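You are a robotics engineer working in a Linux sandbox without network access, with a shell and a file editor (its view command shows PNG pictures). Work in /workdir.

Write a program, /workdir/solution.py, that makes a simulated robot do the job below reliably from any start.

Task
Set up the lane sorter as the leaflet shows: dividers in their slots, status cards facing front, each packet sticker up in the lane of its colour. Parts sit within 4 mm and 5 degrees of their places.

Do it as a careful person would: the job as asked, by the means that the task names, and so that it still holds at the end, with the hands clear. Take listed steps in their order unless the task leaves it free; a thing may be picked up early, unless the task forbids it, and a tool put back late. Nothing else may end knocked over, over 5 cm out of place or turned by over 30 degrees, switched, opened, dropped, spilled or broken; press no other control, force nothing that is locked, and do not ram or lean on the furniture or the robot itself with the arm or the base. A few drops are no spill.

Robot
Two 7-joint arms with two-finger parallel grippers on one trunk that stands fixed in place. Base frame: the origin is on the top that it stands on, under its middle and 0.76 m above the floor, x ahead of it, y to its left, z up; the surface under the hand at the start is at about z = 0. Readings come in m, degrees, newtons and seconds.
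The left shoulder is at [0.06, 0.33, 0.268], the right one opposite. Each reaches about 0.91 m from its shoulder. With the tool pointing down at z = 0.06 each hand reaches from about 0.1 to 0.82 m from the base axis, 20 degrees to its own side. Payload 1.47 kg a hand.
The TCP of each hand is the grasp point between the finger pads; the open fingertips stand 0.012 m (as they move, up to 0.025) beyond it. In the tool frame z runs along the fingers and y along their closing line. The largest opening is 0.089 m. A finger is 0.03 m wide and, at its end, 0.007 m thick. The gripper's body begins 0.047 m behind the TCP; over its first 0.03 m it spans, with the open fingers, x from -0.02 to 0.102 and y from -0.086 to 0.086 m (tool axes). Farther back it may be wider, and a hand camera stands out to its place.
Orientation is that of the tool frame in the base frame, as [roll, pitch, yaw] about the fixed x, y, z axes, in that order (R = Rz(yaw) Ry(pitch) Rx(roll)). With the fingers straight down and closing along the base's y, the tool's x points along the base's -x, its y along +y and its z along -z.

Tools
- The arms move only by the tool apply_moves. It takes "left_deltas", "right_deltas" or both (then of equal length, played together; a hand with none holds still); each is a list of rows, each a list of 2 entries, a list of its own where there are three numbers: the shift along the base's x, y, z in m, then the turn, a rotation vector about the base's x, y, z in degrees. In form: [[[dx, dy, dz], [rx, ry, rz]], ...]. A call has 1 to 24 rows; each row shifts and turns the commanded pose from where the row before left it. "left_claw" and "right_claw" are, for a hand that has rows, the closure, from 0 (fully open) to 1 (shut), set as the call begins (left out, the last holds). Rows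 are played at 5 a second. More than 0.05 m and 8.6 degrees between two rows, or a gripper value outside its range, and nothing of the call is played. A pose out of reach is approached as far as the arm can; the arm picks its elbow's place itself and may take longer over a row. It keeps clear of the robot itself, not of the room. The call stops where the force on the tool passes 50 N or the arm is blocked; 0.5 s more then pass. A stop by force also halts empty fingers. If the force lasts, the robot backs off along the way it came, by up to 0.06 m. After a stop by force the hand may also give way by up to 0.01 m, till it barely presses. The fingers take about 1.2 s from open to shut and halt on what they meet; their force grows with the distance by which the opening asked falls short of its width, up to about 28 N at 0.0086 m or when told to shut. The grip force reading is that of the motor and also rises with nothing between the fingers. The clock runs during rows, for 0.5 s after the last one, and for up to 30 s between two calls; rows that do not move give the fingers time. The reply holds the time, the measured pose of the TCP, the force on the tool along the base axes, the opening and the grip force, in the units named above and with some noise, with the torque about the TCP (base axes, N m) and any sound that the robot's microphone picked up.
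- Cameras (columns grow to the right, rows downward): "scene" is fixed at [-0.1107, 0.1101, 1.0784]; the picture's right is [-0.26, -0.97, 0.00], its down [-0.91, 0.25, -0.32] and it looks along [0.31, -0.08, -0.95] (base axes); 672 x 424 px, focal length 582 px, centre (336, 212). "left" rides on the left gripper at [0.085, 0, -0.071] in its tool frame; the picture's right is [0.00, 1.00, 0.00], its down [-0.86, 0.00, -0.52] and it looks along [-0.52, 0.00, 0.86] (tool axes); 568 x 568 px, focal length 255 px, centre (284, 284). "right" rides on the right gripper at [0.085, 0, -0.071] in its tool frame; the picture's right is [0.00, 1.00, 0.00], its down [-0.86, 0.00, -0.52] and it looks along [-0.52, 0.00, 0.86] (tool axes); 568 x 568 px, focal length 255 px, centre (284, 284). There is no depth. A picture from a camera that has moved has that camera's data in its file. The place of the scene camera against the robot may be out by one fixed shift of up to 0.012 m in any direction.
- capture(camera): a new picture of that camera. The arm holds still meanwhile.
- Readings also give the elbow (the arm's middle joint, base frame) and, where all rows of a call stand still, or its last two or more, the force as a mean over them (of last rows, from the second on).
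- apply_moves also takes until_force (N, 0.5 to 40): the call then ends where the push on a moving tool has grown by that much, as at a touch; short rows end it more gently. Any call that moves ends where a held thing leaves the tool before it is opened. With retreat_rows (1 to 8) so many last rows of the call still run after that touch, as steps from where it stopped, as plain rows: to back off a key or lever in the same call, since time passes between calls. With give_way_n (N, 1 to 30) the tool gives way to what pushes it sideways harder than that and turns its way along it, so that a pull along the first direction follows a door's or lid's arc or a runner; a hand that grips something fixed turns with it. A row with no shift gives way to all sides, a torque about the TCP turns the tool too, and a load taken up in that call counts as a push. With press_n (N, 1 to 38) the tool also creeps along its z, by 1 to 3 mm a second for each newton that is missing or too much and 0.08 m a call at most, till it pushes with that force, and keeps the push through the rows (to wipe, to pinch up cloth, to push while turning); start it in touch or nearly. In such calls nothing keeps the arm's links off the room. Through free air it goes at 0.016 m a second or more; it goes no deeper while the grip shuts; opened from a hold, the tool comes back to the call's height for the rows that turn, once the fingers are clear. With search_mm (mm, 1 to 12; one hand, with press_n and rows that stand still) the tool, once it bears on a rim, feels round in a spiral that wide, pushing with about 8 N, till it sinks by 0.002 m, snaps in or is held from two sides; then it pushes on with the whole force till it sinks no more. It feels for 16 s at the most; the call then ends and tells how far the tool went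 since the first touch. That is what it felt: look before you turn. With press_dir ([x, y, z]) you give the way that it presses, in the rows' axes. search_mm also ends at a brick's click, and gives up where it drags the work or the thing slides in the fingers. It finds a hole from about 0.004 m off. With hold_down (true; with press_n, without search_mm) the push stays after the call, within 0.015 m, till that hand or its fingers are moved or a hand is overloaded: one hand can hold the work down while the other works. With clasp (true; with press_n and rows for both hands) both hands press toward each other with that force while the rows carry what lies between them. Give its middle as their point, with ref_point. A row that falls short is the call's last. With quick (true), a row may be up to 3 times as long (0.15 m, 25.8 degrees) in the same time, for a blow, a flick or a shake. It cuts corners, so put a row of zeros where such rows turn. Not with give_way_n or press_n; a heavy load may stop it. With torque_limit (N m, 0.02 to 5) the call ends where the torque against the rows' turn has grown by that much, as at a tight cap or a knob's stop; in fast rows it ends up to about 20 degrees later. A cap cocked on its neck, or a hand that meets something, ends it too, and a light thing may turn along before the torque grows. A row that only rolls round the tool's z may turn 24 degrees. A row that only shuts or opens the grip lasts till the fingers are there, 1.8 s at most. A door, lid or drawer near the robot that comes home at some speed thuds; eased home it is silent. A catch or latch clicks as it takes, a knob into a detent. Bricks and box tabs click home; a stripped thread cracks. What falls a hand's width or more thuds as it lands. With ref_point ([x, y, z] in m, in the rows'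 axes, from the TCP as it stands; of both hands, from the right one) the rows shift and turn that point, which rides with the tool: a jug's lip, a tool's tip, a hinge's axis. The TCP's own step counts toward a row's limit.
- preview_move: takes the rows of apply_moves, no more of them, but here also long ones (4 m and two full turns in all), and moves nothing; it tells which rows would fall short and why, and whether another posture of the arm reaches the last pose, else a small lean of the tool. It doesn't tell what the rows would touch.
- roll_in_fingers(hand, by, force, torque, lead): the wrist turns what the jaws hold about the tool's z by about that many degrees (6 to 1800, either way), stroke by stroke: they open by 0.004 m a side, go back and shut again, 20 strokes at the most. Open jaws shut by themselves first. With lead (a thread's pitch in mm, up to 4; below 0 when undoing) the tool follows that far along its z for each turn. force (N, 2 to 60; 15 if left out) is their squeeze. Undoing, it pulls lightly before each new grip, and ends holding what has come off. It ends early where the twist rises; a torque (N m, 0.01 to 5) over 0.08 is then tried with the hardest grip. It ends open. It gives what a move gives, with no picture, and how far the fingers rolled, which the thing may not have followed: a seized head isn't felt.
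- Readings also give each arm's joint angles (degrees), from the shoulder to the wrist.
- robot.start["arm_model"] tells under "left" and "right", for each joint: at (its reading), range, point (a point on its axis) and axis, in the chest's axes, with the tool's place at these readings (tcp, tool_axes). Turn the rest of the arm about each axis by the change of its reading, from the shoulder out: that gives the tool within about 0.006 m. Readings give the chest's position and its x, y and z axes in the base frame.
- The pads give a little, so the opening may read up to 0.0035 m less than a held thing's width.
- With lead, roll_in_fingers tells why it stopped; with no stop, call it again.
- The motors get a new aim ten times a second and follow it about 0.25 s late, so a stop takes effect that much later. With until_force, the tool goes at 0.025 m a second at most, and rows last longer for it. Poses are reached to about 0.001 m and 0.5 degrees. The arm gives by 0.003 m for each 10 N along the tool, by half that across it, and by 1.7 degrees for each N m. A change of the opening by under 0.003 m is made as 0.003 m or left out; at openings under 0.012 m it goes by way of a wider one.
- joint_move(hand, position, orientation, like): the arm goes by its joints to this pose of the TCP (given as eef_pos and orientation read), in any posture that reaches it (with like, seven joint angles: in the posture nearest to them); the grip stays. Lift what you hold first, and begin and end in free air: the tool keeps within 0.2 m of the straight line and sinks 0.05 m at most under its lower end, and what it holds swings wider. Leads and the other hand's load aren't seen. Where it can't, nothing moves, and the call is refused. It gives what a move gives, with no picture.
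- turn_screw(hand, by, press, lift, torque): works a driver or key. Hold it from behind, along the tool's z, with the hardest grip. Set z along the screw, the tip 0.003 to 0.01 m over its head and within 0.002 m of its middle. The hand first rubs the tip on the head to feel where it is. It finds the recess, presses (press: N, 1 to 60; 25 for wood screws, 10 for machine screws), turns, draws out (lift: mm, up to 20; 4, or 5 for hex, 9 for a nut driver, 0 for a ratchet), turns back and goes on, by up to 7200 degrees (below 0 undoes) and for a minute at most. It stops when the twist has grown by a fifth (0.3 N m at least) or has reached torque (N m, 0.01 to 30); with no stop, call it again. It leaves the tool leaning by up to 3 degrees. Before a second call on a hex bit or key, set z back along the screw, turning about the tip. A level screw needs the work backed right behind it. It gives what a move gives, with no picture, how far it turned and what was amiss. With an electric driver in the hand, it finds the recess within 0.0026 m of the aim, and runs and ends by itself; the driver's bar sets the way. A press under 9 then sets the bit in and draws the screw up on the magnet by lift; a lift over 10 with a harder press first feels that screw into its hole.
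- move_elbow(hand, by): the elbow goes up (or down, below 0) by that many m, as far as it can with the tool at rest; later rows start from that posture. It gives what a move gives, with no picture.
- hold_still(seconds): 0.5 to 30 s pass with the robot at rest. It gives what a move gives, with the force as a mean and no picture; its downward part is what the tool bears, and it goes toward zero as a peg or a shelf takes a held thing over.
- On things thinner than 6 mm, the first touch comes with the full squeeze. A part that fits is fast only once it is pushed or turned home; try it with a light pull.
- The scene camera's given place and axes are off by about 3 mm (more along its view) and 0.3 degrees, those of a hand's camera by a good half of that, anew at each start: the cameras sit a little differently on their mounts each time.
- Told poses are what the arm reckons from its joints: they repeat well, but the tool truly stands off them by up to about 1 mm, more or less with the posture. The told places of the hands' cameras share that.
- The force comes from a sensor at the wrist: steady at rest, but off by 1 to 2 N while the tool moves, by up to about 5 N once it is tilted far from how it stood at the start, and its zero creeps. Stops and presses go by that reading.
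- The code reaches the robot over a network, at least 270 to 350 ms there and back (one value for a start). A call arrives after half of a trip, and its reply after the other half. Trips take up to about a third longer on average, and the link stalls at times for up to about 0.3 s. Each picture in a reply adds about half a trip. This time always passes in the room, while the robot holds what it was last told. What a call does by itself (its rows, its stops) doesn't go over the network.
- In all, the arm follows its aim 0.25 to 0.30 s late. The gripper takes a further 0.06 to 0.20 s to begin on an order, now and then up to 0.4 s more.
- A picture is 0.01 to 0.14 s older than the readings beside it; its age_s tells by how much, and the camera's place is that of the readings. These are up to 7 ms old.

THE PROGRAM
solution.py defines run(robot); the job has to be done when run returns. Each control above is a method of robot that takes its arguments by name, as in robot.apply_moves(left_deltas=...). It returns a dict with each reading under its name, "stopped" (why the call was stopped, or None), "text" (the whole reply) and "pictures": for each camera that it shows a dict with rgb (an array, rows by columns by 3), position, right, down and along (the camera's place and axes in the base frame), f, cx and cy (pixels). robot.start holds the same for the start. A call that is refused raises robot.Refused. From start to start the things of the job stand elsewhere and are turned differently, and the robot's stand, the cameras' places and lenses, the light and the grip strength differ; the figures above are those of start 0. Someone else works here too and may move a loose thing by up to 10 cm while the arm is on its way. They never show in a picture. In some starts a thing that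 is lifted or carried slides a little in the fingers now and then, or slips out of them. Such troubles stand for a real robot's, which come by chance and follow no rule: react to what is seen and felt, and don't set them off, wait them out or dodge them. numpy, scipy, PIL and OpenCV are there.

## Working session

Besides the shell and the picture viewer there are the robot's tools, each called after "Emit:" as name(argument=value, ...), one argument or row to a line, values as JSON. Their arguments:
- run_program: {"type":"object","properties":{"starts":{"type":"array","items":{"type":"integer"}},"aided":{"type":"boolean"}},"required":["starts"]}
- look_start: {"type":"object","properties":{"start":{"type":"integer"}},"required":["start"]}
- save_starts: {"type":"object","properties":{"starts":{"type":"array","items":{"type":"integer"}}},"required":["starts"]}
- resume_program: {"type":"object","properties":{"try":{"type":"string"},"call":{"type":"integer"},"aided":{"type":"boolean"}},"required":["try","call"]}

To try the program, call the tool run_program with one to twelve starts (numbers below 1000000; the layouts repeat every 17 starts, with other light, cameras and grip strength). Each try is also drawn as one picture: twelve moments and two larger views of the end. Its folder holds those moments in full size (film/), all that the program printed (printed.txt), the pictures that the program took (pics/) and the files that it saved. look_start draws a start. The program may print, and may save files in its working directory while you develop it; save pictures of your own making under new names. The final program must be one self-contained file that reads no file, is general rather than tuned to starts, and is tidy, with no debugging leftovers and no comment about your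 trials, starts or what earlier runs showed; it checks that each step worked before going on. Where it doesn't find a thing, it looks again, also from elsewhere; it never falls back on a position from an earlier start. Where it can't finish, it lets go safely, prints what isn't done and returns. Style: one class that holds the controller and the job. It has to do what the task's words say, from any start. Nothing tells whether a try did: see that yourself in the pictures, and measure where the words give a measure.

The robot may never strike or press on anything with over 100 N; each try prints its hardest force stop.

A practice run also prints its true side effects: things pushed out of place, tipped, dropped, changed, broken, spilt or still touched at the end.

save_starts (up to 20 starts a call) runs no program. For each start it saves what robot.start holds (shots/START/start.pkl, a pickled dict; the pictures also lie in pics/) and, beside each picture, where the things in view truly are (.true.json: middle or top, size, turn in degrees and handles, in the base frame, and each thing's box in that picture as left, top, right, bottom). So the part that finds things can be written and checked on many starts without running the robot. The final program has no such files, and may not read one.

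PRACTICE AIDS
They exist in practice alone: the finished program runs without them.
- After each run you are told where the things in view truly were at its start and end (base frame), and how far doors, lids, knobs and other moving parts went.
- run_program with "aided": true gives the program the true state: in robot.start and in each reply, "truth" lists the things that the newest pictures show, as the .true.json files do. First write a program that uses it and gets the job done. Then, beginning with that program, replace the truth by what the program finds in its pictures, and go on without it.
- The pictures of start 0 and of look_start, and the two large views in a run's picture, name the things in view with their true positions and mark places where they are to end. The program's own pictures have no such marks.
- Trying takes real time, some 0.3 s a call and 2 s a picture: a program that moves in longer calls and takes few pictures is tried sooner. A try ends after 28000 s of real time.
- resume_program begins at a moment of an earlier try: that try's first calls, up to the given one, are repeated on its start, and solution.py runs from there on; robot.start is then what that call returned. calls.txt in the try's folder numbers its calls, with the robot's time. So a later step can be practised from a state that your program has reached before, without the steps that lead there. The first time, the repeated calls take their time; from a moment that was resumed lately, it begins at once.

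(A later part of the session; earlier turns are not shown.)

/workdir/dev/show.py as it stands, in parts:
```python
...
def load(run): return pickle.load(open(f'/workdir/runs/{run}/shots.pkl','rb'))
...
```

```bash
cd /workdir; ls; ls dev runs shots; cat dev/geo.py; cat dev/aided1.py
```

```text
dev
pics
runs
shots
solution.py
start0
view
dev:
aided1.py
ba.pkl
ba_base.py
ba_views.pkl
explib.py
geo.py
hold.py
leaf.py
mont.py
show.py
tri.py

runs:
002_start1
003_start0
004_start0
005_start0
006_start0
007_start13
007_start2
007_start3
007_start7
007_start8
007_start9

shots:
0
1
11
12
13
14
15
16
2
3
4
5
6
7
8
9
import numpy as np, cv2
from scipy.spatial.transform import Rotation as Rot
from scipy.spatial import ConvexHull
from scipy.optimize import least_squares
from scipy.ndimage import map_coordinates
def Rz(a): return Rot.from_euler('z',a,degrees=True).as_matrix()
class V:
    def __init__(s,pic,h=None,rd=None):
        s.rgb=pic['rgb']; s.C=np.array(pic['position'],float); R=np.array([pic['right'],pic['down'],pic['along']],float)
        u,_,vt=np.linalg.svd(R); s.R=u@vt; s.f=pic['f']; s.c=np.array([pic['cx'],pic['cy']])-0.5; s.h=h; s.rd=rd
        s.img=cv2.GaussianBlur(s.rgb.astype(np.float32),(0,0),0.6)
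        s.C0=s.C.copy(); s.R0=s.R.copy(); s.f0=s.f
    def corr(s,m):
        s.C=s.C0+s.R0.T@(np.array(m[:3])*1e-3); s.R=Rot.from_rotvec(m[3:6],degrees=True).as_matrix()@s.R0
        s.f=s.f0+(m[6] if len(m)>6 else 0)
    def proj(s,P):
        q=(P-s.C)@s.R.T; return q[...,:2]/np.maximum(q[...,2:],1e-4)*s.f+s.c
    def ray(s,uv):
        uv=np.array(uv,float); d=np.concatenate([(uv-s.c)/s.f,np.ones(uv.shape[:-1]+(1,))],-1)@s.R; return d
    def onz(s,uv,z):
        d=s.ray(uv); return s.C+d*((z-s.C[2])/d[...,2:])
def planes(v):
    e=ConvexHull(v).equations; return np.unique(np.round(e,7),axis=0)
def hidden(C,P,solids,eps=0.0004):
    D=P-C; L=np.linalg.norm(D,axis=1); out=np.zeros(len(P),bool)
    for E in solids:
        a=E[:,:3]@C+E[:,3]+1e-4; b=D@E[:,:3].T
        with np.errstate(divide='ignore',invalid='ignore'): t=-a/b
        t0=np.where(b<0,t,-np.inf).max(1); t1=np.where(b>0,t,np.inf).min(1)
        par=((b==0)&(a>0)).any(1)
        out|=(np.maximum(t0,0)<np.minimum(t1,1-eps/L))&~par
    return out
def box(x0,x1,y0,y1,z0,z1): return np.array([[x,y,z] for x in(x0,x1) for y in(y0,y1) for z in(z0,z1)])
def search(v,uv,n,r):
    ts=np.arange(-r-1,r+1.01,0.5); t=np.stack([-n[:,1],n[:,0]],1)
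    prof=0
    for o in(-1.5,0,1.5):
        q=uv[:,None]+ts[None,:,None]*n[:,None]+o*t[:,None]
        prof=prof+cv2.remap(v.img,q[...,0].astype(np.float32),q[...,1].astype(np.float32),cv2.INTER_LINEAR)/3
    g=np.linalg.norm(prof[:,2:]-prof[:,:-2],axis=2)/np.sqrt(3); tg=ts[1:-1]
    pk=(g[:,1:-1]>=g[:,:-2])&(g[:,1:-1]>g[:,2:])
    sc=np.where(pk,np.sqrt(g[:,1:-1])*np.exp(-0.5*(tg[1:-1]/r)**2),0); k=sc.argmax(1)+1; i=np.arange(len(uv))
    a,b,c=g[i,k-1],g[i,k],g[i,k+1]; d=0.5*(a-c)/np.minimum(a-2*b+c,-1e-6)
    return tg[k]+0.5*d,np.where(sc.max(1)>0,b,0)
GRIP=np.zeros((568,568),np.uint8)
cv2.fillPoly(GRIP,[np.array([[0,470],[55,425],[150,322],[185,322],[200,380],[170,470],[398,470],[368,380],[383,322],[418,322],[513,425],[568,470],[568,568],[0,568]])],1)
def free(uv,m=4):
    ok=(uv>m).all(1)&(uv<567-m).all(1); i=np.clip(uv,0,567).astype(int); return ok&(GRIP[i[:,1],i[:,0]]==0)
import numpy as np, pickle
from scipy.spatial.transform import Rotation as Rot
CAM=np.array([0.085,0,-0.071])
def Rz(a): return Rot.from_euler('z',a,degrees=True).as_matrix()
DOWN=np.diag([-1.,1,-1])
def ori(a): return Rot.from_euler('ZYX',a,degrees=True).as_matrix()@DOWN
LOG=open('log.txt','w')
def log(*a): print(*a,file=LOG,flush=True)
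def wrap(a): return (a+180)%360-180
def tip(g): return -0.0299+np.sqrt(0.055**2-(g/2-0.009)**2)
class X:
    def __init__(s,robot):
        s.r=robot; s.last=robot.start; s.shots=[]; s.yaw={'left':0,'right':0}; s.T=robot.start['truth']; s.prev={}; s.held=None
    def pose(s,h):
        R=Rot.from_euler('xyz',s.last[h+'_orientation'],degrees=True).as_matrix()
        a=Rot.from_matrix(R@DOWN).as_euler('ZYX',degrees=True); a[0]=s.yaw[h]+wrap(a[0]-s.yaw[h]); s.yaw[h]=a[0]
        return np.array(s.last[h+'_eef_pos']),a
    def unwrap(s,h,p,yaw,period=360):
        sg=1 if h=='left' else -1; az=np.degrees(np.arctan2(p[1]-sg*.33,p[0]-.06))
        c=yaw+period*np.arange(-5,6); q=np.abs(sg*(c-az)-180)
        return c[np.argmin(np.abs(c-s.yaw[h])+20*np.maximum(q-(190 if period==360 else 150),0))]
    def go(s,h,p=None,yaw=None,pitch=0,step=0.04,gap=None,**kw):
        p0,a0=s.pose(h); p=p0 if p is None else np.array(p,float)
        a1=np.array([a0[0] if yaw is None else yaw,pitch,0],float)
        n=int(max(1,np.ceil(np.linalg.norm(p-p0)/step),np.ceil(np.linalg.norm(a1-a0)/8)))
        rows=[];Rp=ori(a0)
        for i in range(1,n+1):
            R=ori(a0+(a1-a0)*i/n)
            rows.append([((p-p0)/n).tolist(),Rot.from_matrix(R@Rp.T).as_rotvec(degrees=True).tolist()]); Rp=R
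        if gap is not None: kw[h+'_claw']=float(np.clip(1-gap/0.089,0,1))
        k=0
        while rows:
            s.last=s.r.apply_moves(**{h+'_deltas':rows[:24]},**kw); k+=len(rows[:24]); rows=rows[24:]
            s.yaw[h]=a0[0]+(a1[0]-a0[0])*k/n
            if s.last['stopped']: break
        p1,a=s.pose(h)
        extra=[l for l in s.last['text'].split('\n') if not l.startswith(('time_s','left_','right_','chest','left joints','right joints'))]
        extra=[e for e in extra if 'as much as was asked' not in e]
        log(h[0],'t',s.last['time_s'],np.round(p,3),a1.round(),'err',np.round((p1-p)*1000,1),np.round(a-a1,1),'q',np.round(s.last[h+'_joint angles']).astype(int),'F',s.last[h+'_force'],'gap',s.last[h+'_finger_gap'],s.last[h+'_grasp_force'],('NOTE '+str(extra)) if extra else '')
        if s.held and 'truth' in s.last:
            c=[t for t in s.last['truth'] if t['name']==s.held]
            if c:
                t=min(c,key=lambda t:np.linalg.norm(t['centre']-p1)); log('   HELD',s.held,((np.array(t['centre'])-p1)@Rz(a[0])*1000).round(0),round(wrap(t['yaw']+90-a[0])),t['tilt'],t['centre'])
        return s.last
    def snap(s,h,name=''):
        r=s.r.capture(camera=h); pic=r['pictures'][h]; s.T=r['truth']
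        s.shots.append((name,h,pic,{k:v for k,v in s.last.items() if k not in('pictures','truth')},r['truth']))
        for t in s.T:
            if t['name'] in('short lane divider','status card'): continue
            o=s.prev.get(t['name'])
            if o and t['name']!=s.held and (np.linalg.norm(np.subtract(o['centre'],t['centre']))>0.003 or abs(wrap(o['yaw']-t['yaw']))>2): log('   MOVED',t['name'],o['centre'],o['yaw'],'->',t['centre'],t['yaw'],t['tilt'])
            s.prev[t['name']]=t
    def get(s,name,near=None):
        c=[t for t in s.T if t['name']==name]
        if not c: c=[s.prev[name]]
        t=c[0] if near is None else min(c,key=lambda t:np.linalg.norm(np.subtract(t['centre'],near)))
        return np.array(t['centre']),t['yaw']+90,t
    def base(s):
        c,psi,_=s.get('lane sorter base'); return (lambda p: c*[1,1,0]+Rz(psi)@(np.array(p)-[0.001,0,0])),psi
def job(x):
    for t in x.T: x.prev[t['name']]=t
    x.go('left',[0.30,0.36,0.33],45)
    x.go('right',[0.29,-0.04,0.35],0); x.snap('right','survey')
    W,psi=x.base()
    lf,la,_=x.get('lane sorter leaflet')
    x.go('right',[lf[0]-0.10,lf[1]-0.05,0.30],0,-20); x.snap('right','leaflet')
    for y in(-30,-120,-210):
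        x.go('right',W([0,0,0.22]),y); x.snap('right','cal')
    x.go('right',[0.33,W([0,0,0])[1]-0.38,0.25],-90); x.snap('right','tray')
    h='left'
    for y in(30,120,210):
        x.go(h,W([0,0,0.22]),y); x.snap(h,'cal')
    rk,ra,_=x.get('divider rack')
    def inspect(p):
        x.go('right',[p[0],min(p[1]-0.17,-0.17),0.28],x.unwrap('right',[p[0],p[1]-0.3],90),-45); x.snap('right','inspect')
    RP=[0.36,W([0,0,0])[1]-0.42,0.27]
    for k in range(3):
        p=rk+Rz(ra)@[0,0.005+0.045*k,0]
        x.go(h,[p[0],p[1],0.19],x.unwrap(h,p,ra,180),gap=0.024); x.snap(h,'rack')
        p,a,t=x.get('short lane divider',p); a=x.unwrap(h,p,a,180)
        x.go(h,[p[0],p[1],0.1],a); x.go(h,[p[0],p[1],0.075],a); x.go(h,gap=0); x.held='short lane divider'
        x.go(h,[p[0],p[1],0.11],a,step=0.015); x.go(h,[p[0],p[1],0.2],a)
        W,psi=x.base(); ys=0.095*(k-1)*np.sign(np.cos(np.radians(psi))); p=W([0,ys,0.2]); a=x.unwrap(h,p,psi,180)
        x.go(h,p,a)
        if k==2: inspect(p); x.go('right',RP,None)
        x.go(h,W([0,ys,0.175]),a); x.snap(h,'hover')
        if x.last['left_finger_gap']<0.001: log('LOST'); x.snap('scene','lost'); return
        W,psi=x.base(); a=x.unwrap(h,p,psi,180)
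        x.go(h,W([0,ys,0.15]),a); x.go(h,W([0,ys,0.072]),a,step=0.01,until_force=5); x.held=None
        x.go(h,gap=0.02); x.go(h,W([0,ys,0.19])); x.snap(h,'after')
    for k,col in enumerate(['yellow','blue','green','red']):
        n=col+' status card'; p,a,t=x.get(n); off=x.unwrap(h,p,a+90,180)-a
        x.go(h,[p[0],p[1],0.19],a+off); x.snap(h,'rack')
        p,a,t=x.get(n)
        x.go(h,[p[0],p[1],0.1],a+off); x.go(h,[p[0],p[1],0.072],a+off); x.go(h,gap=0); x.held=n
        x.go(h,[p[0],p[1],0.11],a+off,step=0.015); x.go(h,[p[0],p[1],0.22],a+off)
        W,psi=x.base(); ys=0.095*(1.5-k); p=W([0.085,ys,0.22]); a=x.unwrap(h,p,psi+off)
        x.go(h,p,a); x.go(h,W([0.085,ys,0.185]),a); x.snap(h,'hover')
        if x.last['left_finger_gap']<0.001: log('LOST'); x.snap('scene','lost'); return
        W,psi=x.base(); a=x.unwrap(h,p,psi+off)
        x.go(h,W([0.085,ys,0.175]),a); x.go(h,W([0.085,ys,0.13]),a,step=0.01,until_force=5); x.held=None
        x.go(h,gap=0.02); x.go(h,W([0.085,ys,0.22])); x.snap(h,'after')
    x.go(h,[0.38,rk[1]+0.06,0.27],90)
    h='right'
    for k,col in enumerate(['yellow','blue','green','red']):
        n=col+'-stickered packet'; p,a,t=x.get(n); w,_,H=t['size']
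        x.go(h,[p[0],p[1],0.2],x.unwrap(h,p,a),gap=w+0.022); x.snap(h,'pk')
        p,a,t=x.get(n); a=x.unwrap(h,p,a); zr=0.0145+H+tip(w)-max(0.012,H-0.022); z=p[2]-H/2+zr-0.0145
        x.go(h,[p[0],p[1],0.1],a); x.go(h,[p[0],p[1],z],a); x.go(h,gap=w-0.006); x.held=n
        x.go(h,[p[0],p[1],0.09],a,step=0.015); x.go(h,[p[0],p[1],0.21],a)
        W,psi=x.base(); ys=0.095*(1.5-k); p=W([0,ys,0.21]); a=x.unwrap(h,p,psi)
        x.go(h,p,a); x.go(h,W([0,ys,0.15]),a); x.snap(h,'hover')
        if x.last['right_finger_gap']<w-0.004: log('LOST'); x.snap('scene','lost'); return
        W,psi=x.base(); a=x.unwrap(h,p,psi)
        x.go(h,W([0,ys,0.08]),a); x.go(h,W([0,ys,zr-0.003]),a,step=0.005,until_force=3); x.held=None
        x.go(h,gap=w+0.005); x.go(h,W([0,ys,0.2])); x.snap(h,'after')
def run(robot):
    x=X(robot)
    try: job(x)
    finally: pickle.dump(x.shots,open('shots.pkl','wb'))
```

```bash
cd /workdir; cat dev/ba_base.py; cat dev/show.py; python3 - <<'E'
import pickle,numpy as np
np.set_printoptions(precision=3,suppress=True,linewidth=200)
for s in range(17):
    try: d=pickle.load(open(f'shots/{s}/start.pkl','rb'))
    except Exception as e: print(s,'none'); continue
    print(s,'L',np.round(d['left_eef_pos'],2),np.round(d['left_orientation']),np.round(d['left_joint angles']),np.round(d['left_elbow'],2))
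    print(s,'R',np.round(d['right_eef_pos'],2),np.round(d['right_orientation']),np.round(d['right_joint angles']),np.round(d['right_elbow'],2))
E
```

```text
import sys; sys.path.insert(0,'/workdir/dev')
from show import *; from geo import *
G=dict(xo=-88.,xi=-80,xb=80,xB=88,yo=198,yi=190,zf=15,zfw=33,zb=75,zs0=40,zs1=70,pitch=95,rd=8,ri=2,ro=4.5,rz0=44,rz1=55,ch=5,
       hx1=89.5,hx0=79,hz=105,hy=43,hyt=44.5,hyb=40,ly0=35,ly1=40,lx=79.5,lz=104,hxb=88)
names=list(G)
def model(g):
    g=type('o',(),g); E=[]; So=[]
    def e(a,b): E.append((a,b))
    So.append(box(g.xo,g.xB,-g.yo,g.yo,0,g.zf)); So.append(box(g.xo,g.xi,-g.yo,g.yo,0,g.zfw)); So.append(box(g.xb,g.xB,-g.yo,g.yo,0,g.zb))
    e((g.xo,-g.yo,g.zfw),(g.xo,g.yo,g.zfw)); e((g.xi,-g.yi,g.zfw),(g.xi,g.yi,g.zfw)); e((g.xi,-g.yi,g.zf),(g.xi,g.yi,g.zf)); e((g.xb,-g.yi,g.zf),(g.xb,g.yi,g.zf))
    e((g.xo,-g.yo,0),(g.xo,g.yo,0)); e((g.xB,-g.yo,0),(g.xB,g.yo,0))
    for s in(-1,1):
        So.append(np.array([[x,s*y,z] for y in(g.yi,g.yo) for x,z in((g.xi,0),(g.xi,g.zs0),(g.xb,g.zs1),(g.xb,0))]))
        for y in(g.yi,g.yo): e((g.xi,s*y,g.zs0),(g.xb,s*y,g.zs1))
        e((g.xi,s*g.yi,g.zf),(g.xb,s*g.yi,g.zf)); e((g.xb,s*g.yi,g.zf),(g.xb,s*g.yi,g.zs1)); e((g.xo,s*g.yo,0),(g.xB,s*g.yo,0))
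        e((g.xB,s*g.yo,0),(g.xB,s*g.yo,g.zb)); e((g.xb,s*g.yo,g.zb),(g.xB,s*g.yo,g.zb)); e((g.xo,s*g.yo,g.zfw),(g.xi,s*g.yo,g.zfw)); e((g.xo,s*g.yo,0),(g.xo,s*g.yo,g.zfw))
    for k in(-1,0,1):
        for xw,xe,zt in((g.xi,g.xi+g.rd,g.rz0),(g.xb,g.xb-g.rd,g.rz1)):
            for s in(-1,1):
                yi,yo=k*g.pitch+s*g.ri,k*g.pitch+s*g.ro
                So.append(np.array([[x,y,z] for x in(xw,xe) for y,z in((yi,g.zf),(yo,g.zf),(yo,zt),(yi,zt-g.ch))]))
                e((xe,yo,g.zf),(xe,yo,zt)); e((xw,yo,g.zf),(xw,yo,zt)); e((xe,yi,g.zf),(xe,yi,zt-g.ch)); e((xw,yo,zt),(xe,yo,zt)); e((xw,yo,g.zf),(xe,yo,g.zf)); e((xe,yi,zt-g.ch),(xe,yo,zt)); e((xe,yi,g.zf),(xe,yo,g.zf))
    for k in(-1.5,-.5,.5,1.5):
        y=k*g.pitch
        So.append(np.array([[x,y+s*g.hy,z] for s in(-1,1) for x,z in((g.xb,g.zb),(g.xB,g.zb),(g.hx1,g.hz),(g.xB-2,g.hz))]))
        e((g.xb,y-g.hy,g.zb),(g.xb,y+g.hy,g.zb)); e((g.hxb,y-g.hy,g.zb),(g.hxb,y+g.hy,g.zb)); e((g.hx1,y-g.hyb,g.hz),(g.hx1,y+g.hyb,g.hz))
        for s in(-1,1):
            So.append(np.array([[x,y+s*yy,z] for x in(g.xb,g.xB) for yy,z in((g.hyb,g.zb),(g.hy,g.zb),(g.hyt,g.hz),(g.hyt-1,g.hz))]))
            e((g.xb,y+s*g.hy,g.zb),(g.xb,y+s*g.hy,g.hz-10)); e((g.xB,y+s*g.hy,g.zb),(g.xB,y+s*g.hy,g.hz-10)); e((g.xb,y+s*g.hy,g.zb),(g.xB,y+s*g.hy,g.zb)); e((g.xb,y+s*g.hyt,g.hz),(g.xB,y+s*g.hyt,g.hz))
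    return np.array(E,float)*1e-3,[s*1e-3 for s in So]
def draw(v,E,So,T,sc=1.5):
    im=up(gam(v.rgb,0.6),sc)
    for a,b in E:
        P=a+(b-a)*np.linspace(0,1,max(4,int(np.linalg.norm(b-a)/0.0015)))[:,None]
        ok=~hidden((v.C-T[1])@T[0],P,So); uv=v.proj(P@T[0].T+T[1]); ok&=free(uv)
        for p in uv[ok]: im[int((p[1]+.5)*sc),int((p[0]+.5)*sc)]=(255,0,0)
    return im[:int(470*sc)][::-1,::-1]
if __name__=='__main__':
    S=load('004_start0'); Vs=[V(s[2],s[1],s[3]) for s in S[:21]]
    x=np.concatenate([[199,-21,-2],np.zeros(7),[G[n] for n in names],np.zeros(3*len(Vs))]); x0=x.copy(); ng=len(names)
    def T(x): return Rz(x[2]),np.array([x[0],x[1],0])*1e-3
    def setv(x):
        for i,v in enumerate(Vs): v.corr(x[3:10]); v.C=v.C+x[10+ng+3*i:13+ng+3*i]*1e-3
    for it,r in enumerate([8,8,6,5,4,3,3,2,2,2]):
        E,So=model(dict(zip(names,x[10:10+ng]))); So=[planes(s) for s in So]; R,t=T(x); setv(x); obs=[]
        for v in Vs:
            ie=[];ff=[]
            for j,(a,b) in enumerate(E):
                n=int(np.clip(np.linalg.norm(b-a)/0.004,2,40)); ie+=[j]*n; ff+=list((np.arange(n)+0.8)/(n+0.6))
            ie=np.array(ie); ff=np.array(ff)[:,None]; P=E[ie,0]*(1-ff)+E[ie,1]*ff; D=E[ie,1]-E[ie,0]; D/=np.linalg.norm(D,axis=1)[:,None]
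            W=P@R.T+t; uv=v.proj(W); d=v.proj(W+D@R.T*1e-3)-uv; L=np.linalg.norm(d,axis=1)
            ok=free(uv,r+4)&~hidden((v.C-t)@R,P,So)&(L>0.25)&((W-v.C)@v.R[2]>0.02)
            n=np.stack([-d[:,1],d[:,0]],1)[ok]/L[ok,None]; off,g=search(v,uv[ok],n,r); k=g>3
            obs.append((ie[ok][k],ff[ok][k],n[k],((uv[ok]+n*off[:,None])*n).sum(1)[k],np.minimum(g[k]/12,1)))
        def res(x):
            E,_=model(dict(zip(names,x[10:10+ng]))); R,t=T(x); setv(x); out=[]
            for v,(ie,ff,n,d,w) in zip(Vs,obs):
                out.append(((v.proj((E[ie,0]*(1-ff)+E[ie,1]*ff)@R.T+t)*n).sum(1)-d)*w)
            return np.concatenate(out)
        for k in range(3):
            r0=res(x); J=np.stack([(res(x+1e-3*np.eye(len(x))[i])-r0)/1e-3 for i in range(len(x))],1)
            w=1/(1+(r0/(0.2*r))**2); pr=np.concatenate([[.1,.1,.1],[.5]*3,[5]*3,[1],[.05]*ng,[30]*3*len(Vs)])**2; pr[10+names.index('xb')]=1e6;
            x=x-np.linalg.solve(J.T@(J*w[:,None])+np.diag(pr),J.T@(w*r0)+pr*(x-x0))
        print(r,len(r0),np.median(np.abs(r0)).round(3),x[:10].round(2))
    print({n:float(round(v,2)) for n,v in zip(names,x[10:])}); print(x[10+ng:].reshape(-1,3).round(1).T)
    pickle.dump(x,open('/workdir/dev/ba.pkl','wb'))
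    E,So=model(dict(zip(names,x[10:10+ng]))); So=[planes(s) for s in So]; setv(x)
    pickle.dump([(v.C,v.R,v.f) for v in Vs],open('/workdir/dev/ba_views.pkl','wb'))
    sheet([tag(draw(Vs[i],E,So,T(x)),i) for i in(2,6,15,20)],'/workdir/view/a.png')
import pickle,sys,numpy as np,cv2
def load(run): return pickle.load(open(f'/workdir/runs/{run}/shots.pkl','rb'))
def gam(im,g=0.55): return (255*(im/255.)**g).astype(np.uint8)
def sheet(ims,out,cols=2):
    h=max(i.shape[0] for i in ims); w=max(i.shape[1] for i in ims)
    W=np.zeros((h*((len(ims)+cols-1)//cols),w*cols,3),np.uint8)
    for k,im in enumerate(ims): W[(k//cols)*h:(k//cols)*h+im.shape[0],(k%cols)*w:(k%cols)*w+im.shape[1]]=im
    cv2.imwrite(out,W[...,::-1])
def up(im,s): return cv2.resize(im,None,fx=s,fy=s,interpolation=cv2.INTER_CUBIC)
def tag(im,t):
    im=np.ascontiguousarray(im); cv2.putText(im,str(t),(5,18),0,0.55,(255,255,0),1); return im
0 L [0.42 0.31 0.26] [-180.    0. -180.] [  64.  -38.  -48.  132.  -28.   77. -151.] [0.03 0.48 0.52]
0 R [ 0.38 -0.1   0.32] [ 180.   -0. -180.] [  54.  -17.  -15.  120.   -5.   77. -140.] [ 0.05 -0.37  0.56]
1 L [0.35 0.18 0.33] [-180.    0. -180.] [  62.  -34.  -25.  128.  -14.   84. -138.] [0.02 0.45 0.54]
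1 R [ 0.43 -0.17  0.27] [ 180.    0. -180.] [  83.  -23.  -51.  124.  -19.   71. -140.] [ 0.09 -0.42  0.55]
2 L [0.46 0.04 0.27] [180.   0. 180.] [  28.    4.    8.  106.   -0.   70. -144.] [0.12 0.29 0.56]
2 R [ 0.41 -0.34  0.26] [ 180.    0. -180.] [-89. -66.  56. 129.  50.  98. 131.] [ 0.1  -0.07  0.41]
3 L [0.44 0.44 0.35] [180.   0. 180.] [-63. -20.  38. 112.  12.  84. 152.] [0.06 0.26 0.56]
3 R [ 0.46 -0.02  0.32] [ 180.    0. -180.] [  25.    6.   13.   95.   -1.   79. -141.] [ 0.13 -0.28  0.55]
4 L [0.36 0.15 0.32] [180.   0. 180.] [  62.  -29.  -24.  126.  -12.   80. -138.] [0.03 0.43 0.55]
4 R [ 0.36 -0.16  0.35] [-180.    0.  180.] [  58.  -28.  -21.  122.  -10.   85. -140.] [ 0.03 -0.42  0.55]
5 L [0.43 0.29 0.26] [-180.    0.  180.] [  68.  -34.  -50.  129.  -26.   75. -150.] [0.05 0.47 0.53]
5 R [ 0.39 -0.05  0.29] [-180.    0. -180.] [  36.   -9.    4.  117.    1.   72. -140.] [ 0.06 -0.32  0.57]
6 L [0.38 0.26 0.29] [-180.    0.  180.] [  35.  -30.  -18.  134.   -9.   75. -158.] [-0.02  0.4   0.55]
6 R [ 0.38 -0.1   0.3 ] [ 180.    0. -180.] [  48.  -17.  -11.  123.   -3.   74. -141.] [ 0.04 -0.36  0.56]
7 L [0.41 0.22 0.3 ] [ 180.    0. -180.] [  38.  -23.  -16.  126.   -6.   76. -156.] [0.02 0.38 0.56]
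7 R [ 0.38 -0.1   0.35] [180.  -0. 180.] [  49.  -17.  -11.  114.   -3.   83. -141.] [ 0.04 -0.36  0.56]
8 L [0.32 0.22 0.36] [ 180.    0. -180.] [  63.  -42.  -25.  126.  -17.   93. -137.] [0.01 0.48 0.52]
8 R [ 0.39 -0.07  0.35] [-180.    0.  180.] [  37.  -12.    2.  110.    0.   82. -142.] [ 0.05 -0.33  0.57]
9 L [0.45 0.33 0.27] [-180.    0.  180.] [  65.  -32.  -54.  126.  -26.   75. -157.] [0.05 0.46 0.53]
9 R [ 0.39 -0.06  0.34] [-180.    0.  180.] [  35.  -11.    4.  110.    1.   81. -141.] [ 0.06 -0.33  0.57]
10 none
11 L [0.42 0.2  0.25] [ 180.    0. -180.] [  77.  -30.  -49.  131.  -24.   72. -140.] [0.07 0.45 0.54]
11 R [ 0.38 -0.07  0.29] [180.  -0. 180.] [  40.  -12.   -1.  120.   -0.   72. -142.] [ 0.05 -0.34  0.57]
12 L [0.38 0.09 0.31] [180.   0. 180.] [  48.  -15.  -10.  119.   -3.   76. -141.] [0.05 0.36 0.56]
12 R [ 0.39 -0.25  0.34] [-180.    0. -180.] [  75.  -42.  -42.  122.  -26.   91. -139.] [ 0.05 -0.5   0.51]
13 L [0.36 0.34 0.34] [-180.    0. -180.] [  58.  -50.  -36.  128.  -27.   96. -150.] [-0.02  0.51  0.49]
13 R [ 0.52 -0.06  0.34] [-180.    0.  180.] [   7.   13.   27.   84.   -6.   85. -146.] [ 0.17 -0.29  0.54]
14 L [0.36 0.16 0.35] [-180.    0.  180.] [  61.  -29.  -24.  121.  -11.   85. -138.] [0.03 0.43 0.55]
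14 R [ 0.36 -0.16  0.34] [ 180.    0. -180.] [  59.  -28.  -22.  123.  -10.   83. -139.] [ 0.03 -0.42  0.55]
15 L [0.39 0.51 0.32] [-180.    0. -180.] [-33. -20.   4. 122.   1.  79. 150.] [0.02 0.3  0.56]
15 R [ 0.51 -0.    0.27] [-180.    0.  180.] [  19.   16.   20.   91.   -6.   74. -140.] [ 0.17 -0.27  0.54]
16 L [0.38 0.27 0.32] [-180.    0. -180.] [  74.  -46.  -42.  128.  -29.   90. -138.] [0.04 0.52 0.5 ]
16 R [ 0.46 -0.08  0.28] [180.   0. 180.] [  28.   -2.    4.  111.    0.   71. -148.] [ 0.1  -0.31  0.56]
```

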